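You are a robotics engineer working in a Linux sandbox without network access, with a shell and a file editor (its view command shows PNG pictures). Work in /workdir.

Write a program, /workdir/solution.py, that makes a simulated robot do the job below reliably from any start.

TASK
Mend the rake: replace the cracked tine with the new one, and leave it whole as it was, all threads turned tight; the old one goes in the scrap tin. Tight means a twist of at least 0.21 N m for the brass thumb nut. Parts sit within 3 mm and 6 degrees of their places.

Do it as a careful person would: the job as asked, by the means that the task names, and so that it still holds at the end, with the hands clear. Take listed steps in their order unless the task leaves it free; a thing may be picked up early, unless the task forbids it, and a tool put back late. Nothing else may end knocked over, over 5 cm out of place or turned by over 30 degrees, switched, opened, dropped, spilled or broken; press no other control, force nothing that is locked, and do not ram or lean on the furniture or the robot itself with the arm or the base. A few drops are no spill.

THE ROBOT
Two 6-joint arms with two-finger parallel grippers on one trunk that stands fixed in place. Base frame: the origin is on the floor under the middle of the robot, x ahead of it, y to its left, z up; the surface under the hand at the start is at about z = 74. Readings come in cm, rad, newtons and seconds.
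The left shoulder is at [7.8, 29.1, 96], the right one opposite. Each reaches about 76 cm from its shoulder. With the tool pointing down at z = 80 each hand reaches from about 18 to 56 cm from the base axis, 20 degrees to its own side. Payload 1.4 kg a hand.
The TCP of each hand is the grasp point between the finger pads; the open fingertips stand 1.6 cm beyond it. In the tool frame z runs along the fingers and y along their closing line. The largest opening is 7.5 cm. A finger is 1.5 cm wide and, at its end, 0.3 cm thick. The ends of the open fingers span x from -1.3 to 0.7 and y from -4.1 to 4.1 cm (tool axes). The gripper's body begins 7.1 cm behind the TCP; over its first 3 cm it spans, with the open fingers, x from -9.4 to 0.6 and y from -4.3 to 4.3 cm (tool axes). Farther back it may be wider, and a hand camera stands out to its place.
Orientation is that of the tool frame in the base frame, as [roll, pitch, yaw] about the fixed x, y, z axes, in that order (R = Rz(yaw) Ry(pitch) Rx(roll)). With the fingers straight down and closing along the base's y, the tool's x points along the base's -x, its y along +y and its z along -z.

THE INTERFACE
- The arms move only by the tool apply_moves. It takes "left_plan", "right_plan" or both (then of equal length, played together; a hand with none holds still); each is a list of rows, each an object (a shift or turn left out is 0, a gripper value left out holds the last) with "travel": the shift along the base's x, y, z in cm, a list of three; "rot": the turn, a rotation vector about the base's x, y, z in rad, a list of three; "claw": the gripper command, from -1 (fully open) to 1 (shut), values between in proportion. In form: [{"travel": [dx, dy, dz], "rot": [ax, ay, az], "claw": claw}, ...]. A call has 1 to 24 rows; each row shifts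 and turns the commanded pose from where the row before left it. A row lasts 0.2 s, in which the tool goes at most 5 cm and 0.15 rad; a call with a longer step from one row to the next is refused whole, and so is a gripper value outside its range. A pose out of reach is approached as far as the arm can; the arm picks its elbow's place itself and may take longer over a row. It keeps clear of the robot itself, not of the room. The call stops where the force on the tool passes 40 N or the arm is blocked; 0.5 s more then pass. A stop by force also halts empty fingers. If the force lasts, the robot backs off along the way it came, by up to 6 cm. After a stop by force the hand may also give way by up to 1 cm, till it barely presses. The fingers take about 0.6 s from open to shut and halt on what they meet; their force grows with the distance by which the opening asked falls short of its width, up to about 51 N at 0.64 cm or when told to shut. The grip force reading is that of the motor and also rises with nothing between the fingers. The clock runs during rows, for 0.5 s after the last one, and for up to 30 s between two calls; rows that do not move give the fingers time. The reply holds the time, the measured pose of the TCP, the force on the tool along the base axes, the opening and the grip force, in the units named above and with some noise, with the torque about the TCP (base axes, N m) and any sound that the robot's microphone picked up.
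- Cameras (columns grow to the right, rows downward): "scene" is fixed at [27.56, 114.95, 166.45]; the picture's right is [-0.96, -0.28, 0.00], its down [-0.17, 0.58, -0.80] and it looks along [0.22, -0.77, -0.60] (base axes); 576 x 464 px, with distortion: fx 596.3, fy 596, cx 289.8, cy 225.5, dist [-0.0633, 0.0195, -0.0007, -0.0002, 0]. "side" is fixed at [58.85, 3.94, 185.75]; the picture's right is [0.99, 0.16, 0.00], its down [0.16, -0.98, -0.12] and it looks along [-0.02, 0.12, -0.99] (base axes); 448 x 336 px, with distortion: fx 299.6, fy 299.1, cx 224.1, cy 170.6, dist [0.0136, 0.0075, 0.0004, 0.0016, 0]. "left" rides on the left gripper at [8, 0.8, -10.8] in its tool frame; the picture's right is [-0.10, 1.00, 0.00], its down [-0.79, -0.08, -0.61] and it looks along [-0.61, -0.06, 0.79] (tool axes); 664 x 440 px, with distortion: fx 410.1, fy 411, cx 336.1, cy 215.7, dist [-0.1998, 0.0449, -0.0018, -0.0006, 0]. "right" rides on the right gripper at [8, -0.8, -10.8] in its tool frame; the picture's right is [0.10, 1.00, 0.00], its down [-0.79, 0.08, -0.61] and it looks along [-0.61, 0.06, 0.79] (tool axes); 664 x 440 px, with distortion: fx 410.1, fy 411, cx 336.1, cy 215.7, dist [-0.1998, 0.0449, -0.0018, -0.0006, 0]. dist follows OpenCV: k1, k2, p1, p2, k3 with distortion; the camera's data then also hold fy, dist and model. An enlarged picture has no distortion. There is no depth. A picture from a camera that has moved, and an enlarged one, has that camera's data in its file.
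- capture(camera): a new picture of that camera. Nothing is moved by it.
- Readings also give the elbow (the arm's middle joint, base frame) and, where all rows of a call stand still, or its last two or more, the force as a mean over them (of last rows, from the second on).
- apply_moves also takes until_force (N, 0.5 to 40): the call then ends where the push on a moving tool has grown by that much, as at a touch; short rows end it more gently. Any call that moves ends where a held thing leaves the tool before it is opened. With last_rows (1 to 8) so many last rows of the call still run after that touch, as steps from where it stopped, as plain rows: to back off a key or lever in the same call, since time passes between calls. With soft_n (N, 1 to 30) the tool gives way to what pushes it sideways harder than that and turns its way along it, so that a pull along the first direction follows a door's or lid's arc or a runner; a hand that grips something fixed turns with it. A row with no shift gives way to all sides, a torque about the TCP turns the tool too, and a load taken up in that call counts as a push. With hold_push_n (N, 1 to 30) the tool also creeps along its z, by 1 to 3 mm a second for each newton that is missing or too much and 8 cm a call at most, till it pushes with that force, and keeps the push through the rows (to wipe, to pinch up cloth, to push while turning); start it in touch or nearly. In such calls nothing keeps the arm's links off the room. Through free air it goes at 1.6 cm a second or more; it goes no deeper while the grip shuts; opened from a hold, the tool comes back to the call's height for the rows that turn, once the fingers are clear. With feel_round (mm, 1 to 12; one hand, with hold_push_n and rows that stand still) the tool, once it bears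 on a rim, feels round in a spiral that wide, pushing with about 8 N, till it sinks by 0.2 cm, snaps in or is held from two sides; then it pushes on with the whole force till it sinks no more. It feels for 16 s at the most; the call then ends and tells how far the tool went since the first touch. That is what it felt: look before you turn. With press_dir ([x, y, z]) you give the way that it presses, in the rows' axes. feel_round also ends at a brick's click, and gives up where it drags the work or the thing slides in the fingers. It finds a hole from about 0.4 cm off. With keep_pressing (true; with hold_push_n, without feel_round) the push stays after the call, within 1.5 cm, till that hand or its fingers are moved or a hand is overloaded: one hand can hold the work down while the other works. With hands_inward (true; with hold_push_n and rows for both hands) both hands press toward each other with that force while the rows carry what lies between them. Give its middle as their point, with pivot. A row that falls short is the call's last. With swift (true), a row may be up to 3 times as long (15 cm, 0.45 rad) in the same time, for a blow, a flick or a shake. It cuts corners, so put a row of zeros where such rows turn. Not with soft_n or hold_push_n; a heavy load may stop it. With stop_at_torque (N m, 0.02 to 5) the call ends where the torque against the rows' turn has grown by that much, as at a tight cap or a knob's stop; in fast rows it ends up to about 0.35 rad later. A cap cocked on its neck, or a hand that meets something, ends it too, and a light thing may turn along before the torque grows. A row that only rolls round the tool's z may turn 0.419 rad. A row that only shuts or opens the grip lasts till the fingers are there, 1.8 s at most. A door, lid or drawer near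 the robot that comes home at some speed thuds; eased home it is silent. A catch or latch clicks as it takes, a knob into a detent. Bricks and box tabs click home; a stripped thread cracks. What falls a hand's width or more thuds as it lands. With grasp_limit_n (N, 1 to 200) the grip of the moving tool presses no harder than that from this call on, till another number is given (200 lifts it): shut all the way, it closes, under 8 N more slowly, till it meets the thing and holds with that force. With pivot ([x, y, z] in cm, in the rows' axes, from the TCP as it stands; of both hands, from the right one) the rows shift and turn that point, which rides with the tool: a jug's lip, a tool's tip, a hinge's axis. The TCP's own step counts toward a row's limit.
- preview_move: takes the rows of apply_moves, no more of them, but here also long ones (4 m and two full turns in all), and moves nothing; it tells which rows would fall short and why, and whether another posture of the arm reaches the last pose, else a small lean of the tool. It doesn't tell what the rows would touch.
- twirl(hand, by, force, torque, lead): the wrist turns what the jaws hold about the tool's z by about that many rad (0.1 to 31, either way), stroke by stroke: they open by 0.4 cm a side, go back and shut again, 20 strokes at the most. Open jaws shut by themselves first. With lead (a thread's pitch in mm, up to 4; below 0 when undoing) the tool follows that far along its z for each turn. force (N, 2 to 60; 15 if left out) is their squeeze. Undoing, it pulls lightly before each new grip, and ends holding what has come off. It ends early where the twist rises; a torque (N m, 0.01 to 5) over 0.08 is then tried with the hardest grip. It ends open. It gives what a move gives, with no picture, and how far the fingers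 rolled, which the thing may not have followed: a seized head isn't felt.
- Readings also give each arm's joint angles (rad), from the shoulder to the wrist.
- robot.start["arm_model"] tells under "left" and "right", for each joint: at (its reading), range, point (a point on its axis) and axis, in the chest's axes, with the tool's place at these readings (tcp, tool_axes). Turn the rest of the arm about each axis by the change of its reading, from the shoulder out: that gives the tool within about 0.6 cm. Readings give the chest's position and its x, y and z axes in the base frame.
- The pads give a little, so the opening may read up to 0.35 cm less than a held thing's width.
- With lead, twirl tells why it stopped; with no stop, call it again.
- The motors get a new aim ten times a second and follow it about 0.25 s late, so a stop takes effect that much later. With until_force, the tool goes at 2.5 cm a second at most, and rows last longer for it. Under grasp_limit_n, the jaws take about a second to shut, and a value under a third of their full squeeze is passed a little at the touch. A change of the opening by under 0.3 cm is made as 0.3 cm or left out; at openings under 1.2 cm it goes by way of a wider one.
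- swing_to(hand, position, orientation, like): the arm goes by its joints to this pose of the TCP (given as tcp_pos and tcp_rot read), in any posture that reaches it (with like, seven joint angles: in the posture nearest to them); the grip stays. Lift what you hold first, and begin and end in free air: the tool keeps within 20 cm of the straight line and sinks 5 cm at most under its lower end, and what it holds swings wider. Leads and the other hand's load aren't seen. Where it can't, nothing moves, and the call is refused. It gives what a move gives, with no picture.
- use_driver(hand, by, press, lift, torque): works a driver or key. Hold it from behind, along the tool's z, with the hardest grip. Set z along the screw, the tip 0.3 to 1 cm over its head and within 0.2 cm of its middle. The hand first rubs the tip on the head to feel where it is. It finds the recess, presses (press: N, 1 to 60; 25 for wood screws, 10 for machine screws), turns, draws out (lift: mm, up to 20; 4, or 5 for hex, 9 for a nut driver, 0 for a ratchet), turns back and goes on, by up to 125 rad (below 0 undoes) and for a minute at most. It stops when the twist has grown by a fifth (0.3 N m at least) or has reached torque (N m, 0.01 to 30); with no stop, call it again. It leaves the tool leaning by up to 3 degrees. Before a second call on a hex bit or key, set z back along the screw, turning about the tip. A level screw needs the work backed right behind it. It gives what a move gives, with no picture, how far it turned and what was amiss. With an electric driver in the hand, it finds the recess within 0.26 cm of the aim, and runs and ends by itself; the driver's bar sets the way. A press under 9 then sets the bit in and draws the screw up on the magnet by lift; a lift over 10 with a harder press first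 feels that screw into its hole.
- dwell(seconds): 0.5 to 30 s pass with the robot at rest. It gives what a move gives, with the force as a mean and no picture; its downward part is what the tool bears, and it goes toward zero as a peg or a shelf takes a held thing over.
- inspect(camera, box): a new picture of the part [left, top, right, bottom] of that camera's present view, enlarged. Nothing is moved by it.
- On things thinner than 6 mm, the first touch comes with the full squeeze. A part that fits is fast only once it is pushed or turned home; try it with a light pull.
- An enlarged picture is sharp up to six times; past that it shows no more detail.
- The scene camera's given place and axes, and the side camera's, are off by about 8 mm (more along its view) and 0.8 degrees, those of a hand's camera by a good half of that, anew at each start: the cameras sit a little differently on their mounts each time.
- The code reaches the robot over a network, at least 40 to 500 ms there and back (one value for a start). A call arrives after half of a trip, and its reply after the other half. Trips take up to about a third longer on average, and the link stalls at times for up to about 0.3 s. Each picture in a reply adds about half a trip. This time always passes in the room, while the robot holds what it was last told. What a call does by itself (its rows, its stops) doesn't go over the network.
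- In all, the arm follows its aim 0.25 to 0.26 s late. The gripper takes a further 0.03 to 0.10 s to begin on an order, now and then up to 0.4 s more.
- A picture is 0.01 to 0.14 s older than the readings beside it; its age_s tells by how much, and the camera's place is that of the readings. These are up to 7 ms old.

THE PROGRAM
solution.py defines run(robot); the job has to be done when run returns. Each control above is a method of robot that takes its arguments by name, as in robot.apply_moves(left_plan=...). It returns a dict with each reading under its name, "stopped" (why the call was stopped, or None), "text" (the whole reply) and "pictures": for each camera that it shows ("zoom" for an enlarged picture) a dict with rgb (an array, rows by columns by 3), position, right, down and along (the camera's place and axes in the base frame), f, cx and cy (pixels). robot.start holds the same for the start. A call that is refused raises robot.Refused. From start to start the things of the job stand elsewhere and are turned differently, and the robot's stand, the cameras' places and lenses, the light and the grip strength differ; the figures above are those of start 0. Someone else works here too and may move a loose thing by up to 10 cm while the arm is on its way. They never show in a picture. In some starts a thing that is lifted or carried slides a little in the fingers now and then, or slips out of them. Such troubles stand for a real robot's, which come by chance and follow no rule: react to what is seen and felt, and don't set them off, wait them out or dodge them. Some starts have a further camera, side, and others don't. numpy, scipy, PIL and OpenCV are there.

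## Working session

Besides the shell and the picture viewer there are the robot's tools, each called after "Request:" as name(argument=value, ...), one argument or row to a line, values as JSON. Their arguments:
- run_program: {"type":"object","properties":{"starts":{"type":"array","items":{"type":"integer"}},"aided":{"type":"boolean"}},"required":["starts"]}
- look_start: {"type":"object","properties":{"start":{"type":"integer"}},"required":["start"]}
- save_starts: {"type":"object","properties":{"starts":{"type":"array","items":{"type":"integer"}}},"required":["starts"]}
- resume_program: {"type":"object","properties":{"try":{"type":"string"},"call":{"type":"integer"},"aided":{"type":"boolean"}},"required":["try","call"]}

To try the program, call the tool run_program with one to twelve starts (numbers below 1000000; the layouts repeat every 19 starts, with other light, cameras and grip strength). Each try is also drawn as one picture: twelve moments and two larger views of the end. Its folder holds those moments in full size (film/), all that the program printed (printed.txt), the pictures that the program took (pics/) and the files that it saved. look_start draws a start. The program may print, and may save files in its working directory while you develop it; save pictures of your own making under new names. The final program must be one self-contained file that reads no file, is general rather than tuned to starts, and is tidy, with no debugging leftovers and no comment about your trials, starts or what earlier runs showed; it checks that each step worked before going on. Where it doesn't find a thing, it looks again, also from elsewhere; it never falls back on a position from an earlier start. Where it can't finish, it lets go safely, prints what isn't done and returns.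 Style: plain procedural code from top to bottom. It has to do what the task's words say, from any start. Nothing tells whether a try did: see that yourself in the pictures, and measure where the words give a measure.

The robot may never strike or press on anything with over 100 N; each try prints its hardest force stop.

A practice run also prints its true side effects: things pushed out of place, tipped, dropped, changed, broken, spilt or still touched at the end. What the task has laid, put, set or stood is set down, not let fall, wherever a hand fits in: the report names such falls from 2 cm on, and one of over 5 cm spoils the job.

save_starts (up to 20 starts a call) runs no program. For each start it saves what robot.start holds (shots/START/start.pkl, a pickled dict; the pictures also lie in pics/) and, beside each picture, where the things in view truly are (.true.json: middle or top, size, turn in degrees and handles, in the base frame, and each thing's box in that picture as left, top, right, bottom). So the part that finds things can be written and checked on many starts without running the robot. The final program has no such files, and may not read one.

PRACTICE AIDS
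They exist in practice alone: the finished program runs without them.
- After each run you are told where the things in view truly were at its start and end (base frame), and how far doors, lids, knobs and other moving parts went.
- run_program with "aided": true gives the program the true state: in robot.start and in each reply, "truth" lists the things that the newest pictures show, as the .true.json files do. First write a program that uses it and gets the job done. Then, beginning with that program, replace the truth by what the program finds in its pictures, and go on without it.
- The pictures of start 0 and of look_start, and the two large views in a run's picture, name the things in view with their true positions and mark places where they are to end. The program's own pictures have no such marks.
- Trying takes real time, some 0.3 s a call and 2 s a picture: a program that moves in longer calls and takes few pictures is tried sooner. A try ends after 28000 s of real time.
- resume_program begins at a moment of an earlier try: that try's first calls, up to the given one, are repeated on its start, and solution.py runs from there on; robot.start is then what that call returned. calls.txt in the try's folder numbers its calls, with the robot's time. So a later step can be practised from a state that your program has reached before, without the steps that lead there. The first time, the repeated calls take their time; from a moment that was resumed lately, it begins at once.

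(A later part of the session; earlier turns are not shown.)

View /workdir/v/a.jpg

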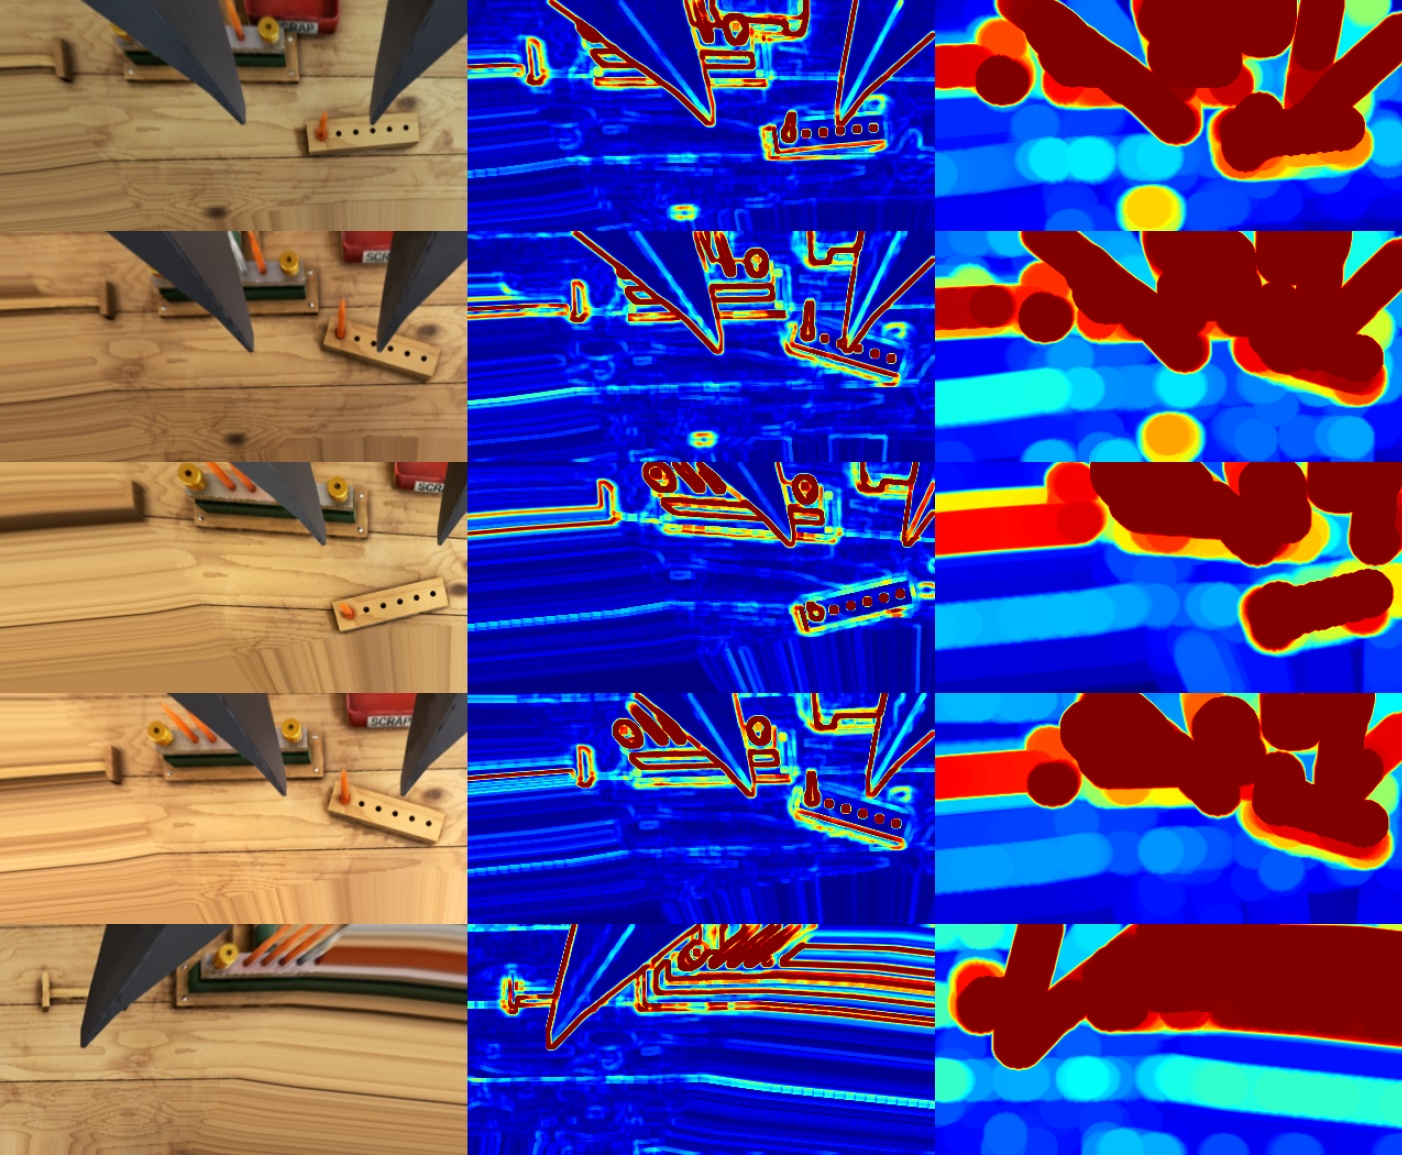

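```bash
cd /workdir && ls && cat mk.sh && cat vis.py
```

```text
__pycache__
bundle.py
dbg.py
dev.py
exp.py
geo1.py
geo2.py
geo3.py
handP.pkl
kerr.pkl
kfit.py
kin.py
lib0.py
mk.sh
mont.py
mot.py
pics
runs
shots
solution.py
start0
t1.py
t2.py
t3.py
t4.py
t5.py
t6.py
v
vis.py
#!/bin/bash
cat vis.py mot.py dev.py exp.py > solution.py && python3 -m py_compile solution.py
import cv2
import numpy as np
from scipy.spatial import ConvexHull
from scipy.spatial.transform import Rotation

UP = np.array([0.0, 0.0, 1.0])


def unit(v):
    return v / (np.linalg.norm(v, axis=-1, keepdims=True) + 1e-12)


def frame(p=(0, 0, 0), turn=(0, 0, 0)):
    T = np.eye(4)
    T[:3, :3] = Rotation.from_rotvec(turn).as_matrix()
    T[:3, 3] = p
    return T


def inv(T):
    return np.linalg.inv(T)


def carry(T, p):
    return np.asarray(p, float) @ T[:3, :3].T + T[:3, 3]


def turn_of(R):
    return Rotation.from_matrix(R[:3, :3]).as_rotvec()


# Colour of each material as (log brightness, log red/green, log green/blue), relative to the bench.
TONES = {"wood": (0, 0, 0), "green": (-1.2, -0.7, -0.1), "orange": (0, 0.55, 0.6), "brass": (0, 0, 1.0),
         "steel": (0.1, -0.25, -0.45), "grey": (0, -0.3, -0.45), "red": (-0.7, 0.9, -0.4),
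         "finger": (-1.1, -0.35, -0.6), "dark": (-2.0, -0.2, -0.2), "any": (0, 0, 0)}
NAMES = list(TONES)
TONE = np.array([TONES[n] for n in NAMES]) * [0.5, 1, 1]


def solid(points, material, sharp=True):
    points = np.array(points, float)
    hull = ConvexHull(points)
    planes = hull.equations
    ends, sides = [], []
    for i, (corners, beside) in enumerate(zip(hull.simplices, hull.neighbors)):
        for k, j in enumerate(beside):
            if j > i and planes[i, :3] @ planes[j, :3] < 0.99999:
                ends.append(points[np.delete(corners, k)])
                sides.append(planes[[i, j]])
    middle = points.mean(0)
    return dict(planes=np.unique(planes.round(6), axis=0), ends=np.array(ends), sides=np.array(sides),
                material=NAMES.index(material), sharp=sharp, middle=middle, points=points,
                radius=np.linalg.norm(points - middle, axis=1).max())


def box(x, y, z, material, sharp=True):
    return solid([(a, b, c) for a in x for b in y for c in z], material, sharp)


def lathe(profile, material, x=0.0, y=0.0, sharp=True):
    a = np.arange(24) * np.pi / 12
    return solid([(x + r * c, y + r * s, z) for r, z in profile for c, s in zip(np.cos(a), np.sin(a))],
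                 material, sharp)


def tones(rgb):
    light = np.log(rgb.astype(np.float32) + 12)
    return np.dstack([0.5 * light.mean(2), light[..., 0] - light[..., 1], light[..., 1] - light[..., 2]])


def make_view(pic, T):
    return dict(T=T, f=np.array([pic["f"], pic.get("fy", pic["f"])]), c=np.array([pic["cx"], pic["cy"]]) - 0.5,
                dist=np.array(pic.get("dist", np.zeros(5)), float), rgb=pic["rgb"], tones=tones(pic["rgb"]))


def project(view, points):
    q = carry(inv(view["T"]), points)
    x, y = (q[..., i] / np.maximum(q[..., 2], 0.1) for i in (0, 1))
    k1, k2, p1, p2, k3 = view["dist"]
    r = np.minimum(x * x + y * y, 1.6)
    g = 1 + r * (k1 + r * (k2 + r * k3))
    return np.stack([x * g + 2 * p1 * x * y + p2 * (r + 2 * x * x),
                     y * g + 2 * p2 * x * y + p1 * (r + 2 * y * y)], -1) * view["f"] + view["c"]


def rays(view, pixels):
    K = np.array([[view["f"][0], 0, view["c"][0]], [0, view["f"][1], view["c"][1]], [0, 0, 1]])
    q = cv2.undistortPoints(np.array(pixels, float).reshape(-1, 1, 2), K, view["dist"])[:, 0]
    return unit(np.c_[q, np.ones(len(q))]) @ view["T"][:3, :3].T


def first_hit(eye, ways, bodies):
    depth = np.full(len(ways), np.inf)
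    which = np.full(len(ways), -1)
    material = np.zeros(len(ways), int)
    n = 0
    for solids, T in bodies:
        o, d = carry(inv(T), eye), ways @ T[:3, :3]
        for s in solids:
            m = s["middle"] - o
            near = np.flatnonzero(m @ m - (d @ m) ** 2 < s["radius"] ** 2)
            slope = d[near] @ s["planes"][:, :3].T
            t = -(s["planes"][:, :3] @ o + s["planes"][:, 3]) / np.where(slope == 0, 1e-12, slope)
            enter = np.where(slope < 0, t, 0).max(1, initial=0)
            hit = (enter < np.where(slope >= 0, t, np.inf).min(1, initial=np.inf)) & (enter < depth[near])
            depth[near[hit]], which[near[hit]], material[near[hit]] = enter[hit], n, s["material"]
            n += 1
    return which, material, depth


def outline(view, solids, T, others, spacing=4.0):
    """Visible outline points of a body: place (body axes), outward normal (pixels), colour step, weight, solid."""
    eye = view["T"][:3, 3]
    o = carry(inv(T), eye)
    found = []
    for n, s in enumerate(solids):
        facing = s["sides"][..., :3] @ o + s["sides"][..., 3] > 0
        rim = (facing[:, 0] != facing[:, 1]) & s["sharp"]
        for (a, b), side in zip(s["ends"][rim], s["sides"][rim]):
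            normal = unit(np.cross(b - a, a - o))
            normal *= np.sign(normal @ (side[0, :3] + side[1, :3]))
            length = np.linalg.norm(np.cross(unit(a - o), unit(b - o))) * view["f"][0] / spacing
            length /= 3 if np.linalg.norm(b - a) > 10 else 1.5 if np.linalg.norm(b - a) > 1.5 else 1
            count = int(min(length, 150)) + 1
            at = a + np.outer((np.arange(count) + 0.5) / count, b - a)
            found.append(np.c_[at, np.tile([*normal, min(1, length / count), n], (count, 1))])
    found = np.vstack(found)
    p, out = carry(T, found[:, :3]), found[:, 3:6] @ T[:3, :3].T
    u = project(view, p)
    seen = ((u > 4) & (u < np.array(view["rgb"].shape[1::-1]) - 5)).all(1) & ((p - eye) @ view["T"][:3, 2] > 2)
    found, p, out, u = found[seen], p[seen], out[seen], u[seen]
    bodies = [(solids, T)] + list(others)
    own, inside, _ = first_hit(eye, unit(p - 0.04 * out - eye), bodies)
    _, outside, behind = first_hit(eye, unit(p + 0.06 * out - eye), bodies)
    step = unit(TONE[inside] - TONE[outside])
    vague = (inside == NAMES.index("any")) | (outside == NAMES.index("any"))
    step[vague] = 0
    good = (own == found[:, 7]) & (inside != outside) & (behind > np.linalg.norm(p - eye, axis=1) - 1.0)
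    along = unit(project(view, p + 0.01 * np.cross(out, unit(p - eye))) - u)
    normal = np.c_[along[:, 1], -along[:, 0]]
    normal *= np.sign(((project(view, p + 0.01 * out) - u) * normal).sum(1))[:, None]
    return dict(at=found[good, :3], normal=normal[good], step=step[good], weight=found[good, 6],
                part=found[good, 7].astype(int), scale=view["f"][0] / np.linalg.norm(p[good] - eye, axis=1))


def sample(view, kind, blur, pixels):
    if (kind, blur) not in view:
        view[kind, blur] = cv2.GaussianBlur(view[kind].astype(np.float32), (0, 0), blur)
    pixels = pixels.astype(np.float32)
    return cv2.remap(view[kind, blur], pixels[..., 0], pixels[..., 1], cv2.INTER_LINEAR,
                     borderMode=cv2.BORDER_REPLICATE)


def find_edges(view, u, rim, reach):
    """For each outline point: how far along its normal the expected edge lies, and how clear it is."""
    offsets = np.arange(-int(np.max(reach)) - 2, int(np.max(reach)) + 3)
    grid = u[:, None] + offsets[None, :, None] * rim["normal"][:, None]
    tone, rgb = sample(view, "tones", 1.0, grid), sample(view, "rgb", 0.8, grid)
    drop = 2 * (tone[:, :-2] - tone[:, 2:])
    strength = np.where(rim["step"].any(1)[:, None], np.einsum("nkc,nc->nk", drop, rim["step"]),
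                        0.6 * np.linalg.norm(drop, axis=2))
    a, b, c = strength[:, :-2], strength[:, 1:-1], strength[:, 2:]
    far = np.abs(offsets[2:-2]) / np.reshape(reach, (-1, 1))
    merit = np.where((b >= a) & (b > c) & (b > 0.08) & (far <= 1), np.abs(b) ** 0.7 * np.exp(-far ** 2), 0)
    i, k = np.arange(len(u)), merit.argmax(1)
    offset = offsets[k + 2].astype(float)
    change = (np.diff(rgb, axis=1) ** 2).sum(2) + 1e-3
    between = offsets[1:] - 0.5
    for _ in range(3):
        w = change * np.exp(-0.5 * ((between - offset[:, None]) / 1.3) ** 2)
        offset = w @ between / w.sum(1)
    return offset, np.clip(b[i, k] / 0.3, 0, 1) * (merit[i, k] > 0)


def nudged(T, x, about):
    return frame(about + x[:3], x[3:]) @ frame(-about) @ T


def project_nudged(view, points, xs, about):
    turns = Rotation.from_rotvec(xs[:, 3:]).as_matrix()
    return project(view, (points - about) @ turns.transpose(0, 2, 1) + (about + xs[:, :3])[:, None])


def likely_shifts(view, rim, T0, prior, about, spread):
    """Nudges that slide the outline onto the right colour steps, the best first."""
    rng = np.random.default_rng(1)
    weight = rim["weight"] * rim["step"].any(1) + 1e-6
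    pick = rng.choice(len(weight), 200, p=weight / weight.sum())
    points, normal, step = carry(T0, rim["at"][pick]), rim["normal"][pick], rim["step"][pick]
    scale = np.median(rim["scale"])
    u = project_nudged(view, points, np.vstack([np.zeros(6), 1e-4 * np.eye(6)]), about)
    J = ((u[1:] - u[0]) / 1e-4 / scale).reshape(6, -1)
    cover = np.linalg.inv(prior + J @ J.T / len(points) / spread ** 2)
    count = int(np.clip(1500 * spread, 300, 3000))
    xs = rng.multivariate_normal(np.zeros(6), cover, count) * rng.uniform(0, 1, (count, 1)) ** 0.5
    u = project_nudged(view, points, xs, about)
    gap = max(1.5, min(0.4 * spread, 0.35) * scale)
    blur = float(np.ceil(gap / 2))
    drop = sample(view, "tones", blur, u - gap * normal) - sample(view, "tones", blur, u + gap * normal)
    score = np.tanh((drop * step).sum(2) / 0.35).mean(1) - 0.004 * ((xs @ prior) * xs).sum(1)
    return xs[np.argsort(-score)[:4]]


def settle(view, rim, T0, x, prior, about, widths):
    """Draws the outline onto the edges near it, within each of the widths (cm) in turn."""
    points = carry(T0, rim["at"])
    for width in widths:
        reach = np.maximum(4, width * rim["scale"])
        u = project_nudged(view, points, x[None], about)[0]
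        offset, trust = find_edges(view, u, rim, reach)
        goal = (u * rim["normal"]).sum(1) + offset
        wide = width > 0.2
        tolerance = reach / 2 if wide else np.maximum(0.8, reach / 4)
        weight = rim["weight"] * trust * (rim["step"].any(1) | (not wide))
        for loose in (2, 1, 1):
            u = project_nudged(view, points, x + np.vstack([np.zeros(6), 1e-4 * np.eye(6)]), about)
            place = (u * rim["normal"]).sum(2)
            J, miss = (place[1:] - place[0]).T / 1e-4, goal - place[0]
            w = weight / (1 + (miss / tolerance / loose) ** 2) / (tolerance * (1 if wide else 2)) ** 2
            info = J.T @ (J * w[:, None])
            x = x + np.linalg.solve(info + prior, J.T @ (w * miss) - prior @ x)
    met = (trust > 0.3) & (np.abs(miss) < np.maximum(1.3, 0.04 * rim["scale"]))
    return dict(T=nudged(T0, x, about), x=x, info=info, share=rim["weight"] @ met / rim["weight"].sum(),
                count=rim["weight"] @ met, rim=rim, met=met)


def fit(view, solids, T0, others, slack, about, spread=0.5):
    """Pose of a body whose outline best matches the picture, near T0; share is the part of it that matches."""
    prior = np.diag(1 / np.square(slack)) if np.ndim(slack) == 1 else slack
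    best = nothing = dict(T=T0, share=0.0, count=0, info=np.zeros((6, 6)), x=np.zeros(6))
    rim = outline(view, solids, T0, others)
    if len(rim["at"]) < 12:
        return nothing
    if spread:
        widths = [w for w in (0.9, 0.6, 0.6, 0.4, 0.4, 0.25, 0.25, 0.15, 0.1) if w <= max(spread, 0.15)]
        tries = [settle(view, rim, T0, x, prior, about, widths[n:] or [0.1])
                 for n, x in enumerate([np.zeros(6), *likely_shifts(view, rim, T0, prior, about, spread)])]
        best = max(tries, key=lambda t: t["share"] - 0.003 * t["x"] @ prior @ t["x"])
        rim = outline(view, solids, best["T"], others)
        if len(rim["at"]) < 12:
            return nothing
    widths = [0.4, 0.25] if spread > 0.8 else []
    return settle(view, rim, T0, best["x"], prior, about, widths + [0.15, 0.1, 0.08, 0.08])


# A finger's cross-sections from its tip back: z, front x, back x, thickness.
FINGER = [(1.6, 0.42, -0.34, 0.22), (1.48, 0.63, -0.6, 0.25), (1.11, 0.57, -1.01, 0.38), (-0.94, 0.56, -2.57, 0.73),
          (-2.1, 0.61, -3.64, 1.13), (-4.2, 0.6, -5.4, 2.06)]


def gripper(width, margin=0.0, sharp=False):
    solids = []
    for side in (-1, 1):
        cuts = [[(x, side * (width / 2 + y), z + margin) for x, y in
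                 [(front + margin, -margin), (front + margin, thick + margin), (back - margin, -margin),
                  (back - margin, min(thick, 0.4) + margin)]] for z, front, back, thick in FINGER]
        solids += [solid(sum(cuts[a:b], []), "finger", sharp) for a, b in ((0, 3), (2, 4), (3, 5), (4, 6))]
    return solids + [box((-9.4, 0.7 + margin), (-6.2, 6.2), (-10, -4.1 + margin), "finger", False)]
```

```bash
cd /workdir && cat mot.py && cat dev.py
```

```text
# ---------------------------------------------------------------- the things

TINE_PLACES = [2.8 * k for k in range(-2, 3)]
STUD_PLACES = [-10.0, 10.0]


def tine_model(material, sharp=True):
    return [lathe([(0.6, 1.7), (0.58, 2.5), (0.51, 5.6), (0.28, 7.86), (0.16, 7.98)], material, sharp=sharp),
            lathe([(0.95, 1.2), (0.95, 1.7)], material, sharp=sharp),
            lathe([(0.3, 0.0), (0.45, 0.2), (0.45, 1.2)], material, sharp=sharp)]


def placed(solids, T):
    return [solid(carry(T, s["points"]), NAMES[s["material"]], s["sharp"]) for s in solids]


NUT = [lathe([(0.82, 0.0), (0.82, 0.7)], "brass"), lathe([(1.45, 0.7), (1.45, 1.62), (1.37, 1.7)], "brass"),
       lathe([(0.41, 1.7), (0.41, 1.71)], "dark")]
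BAR = [box((-1.6, 1.6), (-12, 12), (0, 0.78), "any"), box((-1.6, 1.6), (-12, 12), (0.78, 0.8), "steel")]
HEAD = [box((-1.93, 1.93), (-11.97, 11.97), (1.05, 3.0), "green"),
        box((1.93, 9), (-1.4, 1.4), (1, 3.3), "green", False)] + \
       [lathe([(0.36, 1.05), (0.36, 1.1), (0.22, 1.25)], "steel", x, y) for x in (-2.81, 2.81) for y in (-12.83, 12.83)]
TINE, OLD_TINE = tine_model("orange"), tine_model("grey", False)

# ---------------------------------------------------------------- the arms

HANDS = ("left", "right")
SIDE = {"left": 1, "right": -1}
LEAD = np.array([0.5, 0.5, 1.2])
S = {}


def call(name, **arguments):
    reply = getattr(S["robot"], name)(**arguments)
    if "left_tcp_pos" in reply:
        S["now"] = reply
    return reply


def reading(hand):
    T = frame(S["now"][hand + "_tcp_pos"])
    T[:3, :3] = Rotation.from_euler("xyz", S["now"][hand + "_tcp_rot"]).as_matrix()
    return T


def opening(hand):
    return S["now"][hand + "_grip_width"]


def tool(hand):
    """The true pose of the tool: its reading with the error that the hand's camera last showed."""
    T = reading(hand)
    return nudged(T, S["error"][hand], T[:3, 3])


def as_read(hand, T):
    return nudged(T, -S["error"][hand], T[:3, 3])


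def attitude(yaw, lean):
    """Tool pointing down, then leaning by lean degrees toward the heading yaw."""
    return frame(turn=np.radians(yaw) * UP) @ frame(turn=(0, np.pi - np.radians(lean), 0))


def grasp_pose(point, yaw, lean, pad):
    """Tool pose that has the point at pad (tool axes)."""
    return frame(point) @ attitude(yaw, lean) @ frame(-np.array(pad))


def raised(T, height):
    return frame(height * UP) @ T


def claw(width):
    return float(np.clip(1 - width / 3.75, -1, 1))


def rows_between(A, B, step=2.5, turn=0.13):
    shift, rot = B[:3, 3] - A[:3, 3], turn_of(B @ inv(A))
    n = int(max(1, np.ceil(np.linalg.norm(shift) / step), np.ceil(np.linalg.norm(rot) / turn)))
    return [{"travel": (shift / n).tolist(), "rot": (rot / n).tolist()} for _ in range(n)]


def rows_through(hand, poses, step=2.5):
    poses = [S["aim"][hand]] + [as_read(hand, T) for T in poses]
    return [row for A, B in zip(poses, poses[1:]) for row in rows_between(A, B, step)]


def rounded(rows):
    """The rows in the robot's own steps, so that the commanded pose can be followed exactly."""
    steps = np.array([[*row.get("travel", (0, 0, 0)), *row.get("rot", (0, 0, 0))] for row in rows], float)
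    grain = np.repeat([0.01, 0.001], 3)
    steps = np.diff((steps.cumsum(0) / grain).round() * grain, axis=0, prepend=0).round(3)
    return [dict(row, travel=step[:3].tolist(), rot=step[3:].tolist()) for row, step in zip(rows, steps)]


def play(hand, rows, **options):
    rows = rounded(rows)
    for i in range(0, len(rows), 24):
        reply = call("apply_moves", **{hand + "_plan": rows[i:i + 24]}, **options)
        for row in rows[i:i + 24]:
            S["aim"][hand] = nudged(S["aim"][hand], np.r_[row["travel"], row["rot"]], S["aim"][hand][:3, 3])
        if reply["stopped"] or "out of reach" in reply["text"]:
            S["aim"][hand] = reading(hand)
            break
    return reply


def move(hand, *poses, step=2.5, **options):
    return play(hand, rows_through(hand, poses, step), **options)


def set_opening(hand, width, **options):
    return play(hand, [{"claw": claw(width)}], **options)


def miss(hand, T, point=(0, 0, 0)):
    return carry(T, point) - carry(tool(hand), point)


def home_in(hand, T, point=(0, 0, 0), within=0.08, tries=8):
    """Creeps on against the joints' friction till the point (tool axes) is where the pose T has it."""
    for _ in range(tries):
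        shift, rot = miss(hand, T, point), turn_of(T @ inv(tool(hand)))
        if np.linalg.norm(shift * (1, 1, 0.7)) < within and np.linalg.norm(rot) < 0.02:
            return True
        aim, now = S["aim"][hand], reading(hand)
        lead = np.clip(aim[:3, 3] - now[:3, 3] + shift * (0.8, 0.8, 1.2), -LEAD - abs(shift), LEAD + abs(shift))
        twist = np.clip(turn_of(aim @ inv(now)) + 0.5 * rot, -0.03 - abs(rot), 0.03 + abs(rot))
        play(hand, rows_between(aim, nudged(now, np.r_[lead, twist], now[:3, 3]), 1.0) + [{}, {}])
    return False


# ---------------------------------------------------------------- looking

def picture(hand, centre=None, zoom=1.0):
    """A view through the hand's camera, enlarged round a point if one is given."""
    if centre is None:
        pic = call("capture", camera=hand)["pictures"][hand]
    else:
        lens = dict(S["lens"][hand], T=tool(hand) @ S["camera"][hand])
        size = np.array(lens["rgb"].shape[1::-1])
        half = size / zoom / 2
        middle = np.clip(project(lens, np.array(centre)), half, size - half)
        pic = call("inspect", camera=hand, box=np.r_[middle - half, middle + half].astype(int).tolist())["pictures"]["zoom"]
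    T = camera_pose(pic) @ inv(S["mount"][hand])
    return make_view(pic, nudged(T, S["error"][hand], T[:3, 3]) @ S["camera"][hand])


def camera_pose(pic):
    T = frame(pic["position"])
    T[:3, :3] = Rotation.from_matrix(np.array([pic["right"], pic["down"], pic["along"]]).T).as_matrix()
    return T


def calibrate_camera(hand):
    """Finds where the camera really sits on the hand, from the outline of the open fingers."""
    view = picture(hand, carry(tool(hand), (0, 0, 0.8)), 1.9)
    view["T"] = S["mount"][hand]
    found = fit(view, gripper(opening(hand), sharp=True), np.eye(4), [], [0.4] * 3 + [0.005] * 3, view["T"][:3, 3], 1.2)
    S["camera"][hand] = inv(found["T"]) @ view["T"]
    note("calibrate", view, found)
    return found["share"] > 0.6


def rake_model():
    solids = list(HEAD)
    if S["bar on"]:
        solids += placed(BAR, frame(3.5 * UP))
    for y, model in S["tines"].items():
        solids += placed(model[:1 if S["bar on"] else 2], frame((0, y, 1.8)))
    for y, height in S["nuts"].items():
        solids += placed(NUT, frame((0, y, height)))
    return solids


def in_the_way(hand, view):
    T = view["T"] @ inv(S["camera"][hand])
    return [(gripper(opening(hand), 0.08), T)] + [(solids, T @ grip) for solids, grip in S["held"].get(hand, [])]


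def locate(hand, view=None, doubt=0.25):
    """Corrects the hand's pose by what its camera shows of the rake."""
    view = view or picture(hand)
    tcp = (view["T"] @ inv(S["camera"][hand]))[:3, 3]
    found = fit(view, rake_model(), S["rake"], in_the_way(hand, view), [doubt] * 3 + [doubt / 17] * 3, tcp, 2.2 * doubt)
    note("locate", view, found)
    if found["share"] > 0.6 and found["count"] > 40:
        D = S["rake"] @ inv(found["T"])
        error = S["error"][hand]
        S["error"][hand] = np.r_[error[:3] + carry(D, tcp) - tcp, turn_of(D @ frame(turn=error[3:]))]
        view["T"] = D @ view["T"]
        return view
    return None


def begin(robot):
    S.clear()
    S.update(robot=robot, now=robot.start, aim={}, error={}, mount={}, camera={}, lens={}, held={})
    for hand in HANDS:
        pic = robot.start["pictures"][hand]
        S["aim"][hand], S["error"][hand] = reading(hand), np.zeros(6)
        S["mount"][hand] = S["camera"][hand] = inv(reading(hand)) @ camera_pose(pic)
        S["lens"][hand] = make_view(pic, np.eye(4))


# ---- development aids
import pickle, os
np.set_printoptions(precision=2, suppress=True, linewidth=220)
LOG = open('log.txt', 'w')
def log(*a):
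    print(*a, file=LOG); LOG.flush()
CNT = [0]
def note(tag, view, found=None):
    CNT[0] += 1
    img = view['rgb'][..., ::-1].copy()
    if found is not None and 'rim' in found:
        u = project(view, carry(found['T'], found['rim']['at']))
        for p, m in zip(u, found['met']):
            cv2.circle(img, (int(p[0]*16), int(p[1]*16)), 12, (255,255,0) if m else (255,0,255), -1, cv2.LINE_AA, 4)
    cv2.imwrite('n%03d_%s.jpg' % (CNT[0], tag.replace(' ','_')), img)
    if found is not None:
        log('  [%d %s] share %.2f n %d x' % (CNT[0], tag, found['share'], found['count']), found['x'][:3], np.degrees(found['x'][3:]).round(1))
def truth(name, near):
    T = [t for t in S.get('truth', []) if t['name'] == name]
    if not T: return None
    t = min(T, key=lambda t: np.linalg.norm(np.array(t['centre']) - near))
    return t['centre'], t['yaw'], t['tilt']
_call = call
def call(name, **k):
    r = _call(name, **k)
    S['calls'] = S.get('calls', 0) + 1
    if 'truth' in r: S['truth'] = r['truth']
    extra = [l for l in r['text'].split('\n') if 'left_tcp_pos' in r and not l.startswith(('left_','right_','chest','time_s','left joints','right joints'))]
    if extra or r['stopped']: log('   call', S['calls'], name, 'stopped:', r['stopped'], extra)
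    return r
def show(hand, tag='', *more):
    r = S['now']
    log(tag, 'c%d t%.0f' % (S.get('calls',0), r['time_s']), tool(hand)[:3,3], 'F', r[hand+'_contact_force'], 'T', r[hand+'_torque'], 'w', opening(hand), r[hand+'_finger_force'], *more)
def keep(name='state.pkl'):
    log('KEEP', name, 'at call', S.get('calls', 0))
    pickle.dump({k: v for k, v in S.items() if k not in ('robot',)}, open(name, 'wb'))
def aided_begin(robot):
    begin(robot); S['truth'] = robot.start['truth']
    y = [t for t in robot.start['truth'] if t['name'] == 'keeper bar'][0]['centre'][1]
    S.update({'rake': frame((49.5, y, 74)), 'bar on': True, 'tines': {y: OLD_TINE if i == 1 else TINE for i, y in enumerate(TINE_PLACES)}, 'nuts': {y: 4.3 for y in STUD_PLACES}})
    for hand in HANDS:
        move(hand, frame((33, 26*SIDE[hand], 93)) @ attitude(-15*SIDE[hand], 10))
        calibrate_camera(hand)
        locate(hand, doubt=1.0)
def resume(robot, path):
    S.clear(); S.update(pickle.load(open('/workdir/runs/' + path, 'rb')))
    S['robot'] = robot; S['now'] = robot.start; S['calls'] = 0
def lag(hand):
    A, T = S['aim'][hand], reading(hand)
    return np.r_[T[:3,3]-A[:3,3], np.degrees(turn_of(T@inv(A)))]
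SHOTS=[]
def shot(tag, hand, centre=None, zoom=1.0):
    v = picture(hand, centre, zoom); note(tag, v)
    SHOTS.append(dict(tag=tag, hand=hand, tool=tool(hand), width=opening(hand), truth=S.get('truth'), view={k: v[k] for k in ('T','f','c','dist','rgb')}))
    pickle.dump(SHOTS, open('shots.pkl','wb'))
    return v
def truths(name):
    return [(t['centre'], t['yaw'], t['tilt']) for t in S.get('truth', []) if t['name'].endswith(name)]
```

```bash
cd /workdir && cat exp.py && cat kin.py && cat t4.py t6.py && cat dbg.py
```

```text
def run(robot):
    resume(robot,'011_start0/state.pkl')
    for h in HANDS: S['aim'][h][2,3]-=0.8
    hand='left'; c=carry(S['rake'],(0,0,3.9)); pad=(0,0,1.15)
    G=grasp_pose(c,-90,20,pad)
    set_opening(hand,5.0)
    move(hand,raised(G,10),raised(G,7)); log('lag',lag(hand)); locate(hand,doubt=0.5); locate(hand); home_in(hand,raised(G,7),pad,0.15)
    move(hand,raised(G,2),step=1); locate(hand); home_in(hand,raised(G,2),pad,0.15)
    move(hand,G,step=0.6);home_in(hand,G,pad,0.12); show(hand,'at',miss(hand,G,pad),lag(hand))
    set_opening(hand,0,grasp_limit_n=200); show(hand,'grip',lag(hand)); shot('bar0',hand)
    for k in range(5):
        play(hand,[{'travel':[0,0,0.5]}]*4+[{}]); shot('bar',hand)
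        show(hand,'up',lag(hand),truth('keeper bar',c),truths('tine'))
    S['bar on']=False
    B=grasp_pose((40,33,78),-90,15,pad)
    move(hand,raised(B,8),B); shot('bar',hand); show(hand,'park',lag(hand),truth('keeper bar',c))
    hand='right'; t=carry(S['rake'],(0,-2.8,7.3)); pad=(-0.3,0,0.6)
    move(hand,grasp_pose(t+[-4,0,6],15,30,pad)); locate(hand,doubt=0.5); locate(hand)
    shot('head',hand); shot('stud',hand,carry(S['rake'],(0,-10,4)),5); shot('tine',hand,t,2.5)
    G=grasp_pose(t,5,50,pad); back=G@frame((0,0,-4))
    set_opening(hand,2.2); move(hand,back); locate(hand); home_in(hand,back,pad); move(hand,G,step=0.7); locate(hand); home_in(hand,G,pad)
    show(hand,'at',miss(hand,G,pad),lag(hand)); shot('old0',hand)
    set_opening(hand,0,grasp_limit_n=200); show(hand,'grip',lag(hand),truths('cracked tine')); shot('old1',hand); locate(hand)
    for k in range(5):
        play(hand,[{'travel':[0,0,0.4]}]*2+[{}]); shot('old',hand)
        show(hand,'up',lag(hand),truths('cracked tine'))
    shot('peg',hand,carry(S['rake'],(0,-2.8,4)),3.5)
    keep()
import numpy as np, pickle
from scipy.spatial.transform import Rotation as Rot
from scipy.optimize import least_squares
def fk(model,q,chest=np.array([0,0,96.])):
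    R=np.eye(3); t=np.zeros(3)
    for i in range(7):
        a=np.array(model['axis'][i],float); p=np.array(model['point'][i],float)
        if not a.any(): continue
        Ri=Rot.from_rotvec(a/np.linalg.norm(a)*(q[i]-model['at'][i])).as_matrix()
        t=t+R@(p-Ri@p); R=R@Ri
    return R@np.array(model['tcp'])+t+chest, R@np.array(model['tool_axes']).T
def down(yaw):
    return Rot.from_rotvec([0,0,yaw]).as_matrix()@np.diag([-1.,1,-1])
IDX=[0,1,3,4,5,6]
def ik(model,p,R,q0=None,bounds=True):
    q0=np.array(model['at'] if q0 is None else q0,float)
    lo=np.array(model['range'])[IDX,0]; hi=np.array(model['range'])[IDX,1]
    def f(x):
        q=q0.copy(); q[IDX]=x
        pp,RR=fk(model,q)
        return np.r_[pp-p,20*Rot.from_matrix(RR@R.T).as_rotvec()]
    s=least_squares(f,np.clip(q0[IDX],lo+1e-4,hi-1e-4),bounds=(lo,hi))
    q=q0.copy(); q[IDX]=s.x
    return q,np.linalg.norm(s.fun)
from dbg import *
import sys
def rel(view):
    g=np.mgrid[30:62:1.,-35:40:1.,74:75].reshape(3,-1).T
    u=project(view,g).round().astype(int); h,w=view['rgb'].shape[:2]
    u=u[((u>=0)&(u<(w,h))).all(1)]
    t=cv2.GaussianBlur(view['tones'],(0,0),0.8)
    v=t[u[:,1],u[:,0]]
    v=v[v[:,1]+v[:,2]>0.25]
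    b=np.median(v,0)
    return t-b,b
def masks(t):
    l,a,b=t.transpose(2,0,1)
    return dict(orange=(a>0.3)&(b>0.1)&(l>-0.45),brass=(b>0.4)&(a<0.3),red=(a>0.35)&(b<0.1),grey=(a<-0.13)&(b<-0.25)&(l>-0.35),green=(a<-0.45))
C=dict(orange=(0,128,255),brass=(0,255,255),red=(255,0,255),grey=(255,255,0),green=(0,255,0))
if __name__=='__main__':
  ims=[]
  for s in map(int,sys.argv[2:]):
    st=pickle.load(open(f'shots/{s}/start.pkl','rb')); pic=st['pictures'][sys.argv[1]]
    v=make_view(pic,picT(pic)); t,b=rel(v); print(s,b)
    img=(v['rgb'][...,::-1]*0.5).astype(np.uint8)
    for k,m in masks(t).items(): img[m]=C[k]
    ims.append(img)
  grid(ims,'v/a.jpg',3,0.75)
from dbg import *
import sys
def clutter(view):
    g=np.mgrid[20:62:0.2,-35:50:0.2,74:75].transpose(1,2,3,0)[:,:,0]
    u=project(view,g)
    t=sample(view,'tones',0.8,u); rgb=sample(view,'rgb',0.8,u)
    t=cv2.medianBlur(t,5)
    k=np.ones((5,5),np.uint8)
    e=(cv2.dilate(t,k)-cv2.erode(t,k)).max(2)
    w=cv2.dilate(cv2.blur(e,(5,5)),cv2.getStructuringElement(cv2.MORPH_ELLIPSE,(37,37)))
    return rgb,e,w
ims=[]
for a in sys.argv[1:]:
    s,c=a.split(':')
    st=pickle.load(open(f'shots/{s}/start.pkl','rb')); pic=st['pictures'][c]
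    v=make_view(pic,picT(pic)); rgb,e,w=clutter(v)
    ims+=[x[::-1,::-1] for x in (rgb[...,::-1].astype(np.uint8),cv2.applyColorMap(np.clip(e*600,0,255).astype(np.uint8),cv2.COLORMAP_JET),cv2.applyColorMap(np.clip(w*600,0,255).astype(np.uint8),cv2.COLORMAP_JET))]
grid(ims,'v/a.jpg',3,1.1)
from vis import *
import pickle
np.set_printoptions(precision=3,suppress=True,linewidth=200)
def picT(pic):
    T=np.eye(4); A=np.array([pic['right'],pic['down'],pic['along']]).T
    T[:3,:3]=Rotation.from_matrix(A).as_matrix(); T[:3,3]=pic['position']; return T
def toolT(r,h):
    T=np.eye(4); T[:3,:3]=Rotation.from_euler('xyz',r[h+'_tcp_rot']).as_matrix(); T[:3,3]=r[h+'_tcp_pos']; return T
def draw(view,res,img=None,k=1):
    if img is None: img=cv2.resize(view['rgb'][...,::-1].copy(),None,fx=k,fy=k,interpolation=cv2.INTER_CUBIC)
    if 'rim' not in res: return img
    u=(project(view,carry(res['T'],res['rim']['at']))+0.5)*k-0.5
    for p,m in zip(u,res['met']):
        cv2.circle(img,(int(p[0]*16),int(p[1]*16)),12,(255,255,0) if m else (255,0,255),-1,cv2.LINE_AA,4)
    return img
def grid(ims,out,cols=3,scale=1):
    h=max(i.shape[0] for i in ims); w=max(i.shape[1] for i in ims)
    M=np.zeros((h*((len(ims)+cols-1)//cols),w*cols,3),np.uint8)
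    for k,i in enumerate(ims): M[(k//cols)*h:(k//cols)*h+i.shape[0],(k%cols)*w:(k%cols)*w+i.shape[1]]=i
    if scale!=1: M=cv2.resize(M,None,fx=scale,fy=scale,interpolation=cv2.INTER_AREA)
    cv2.imwrite(out,M)
```

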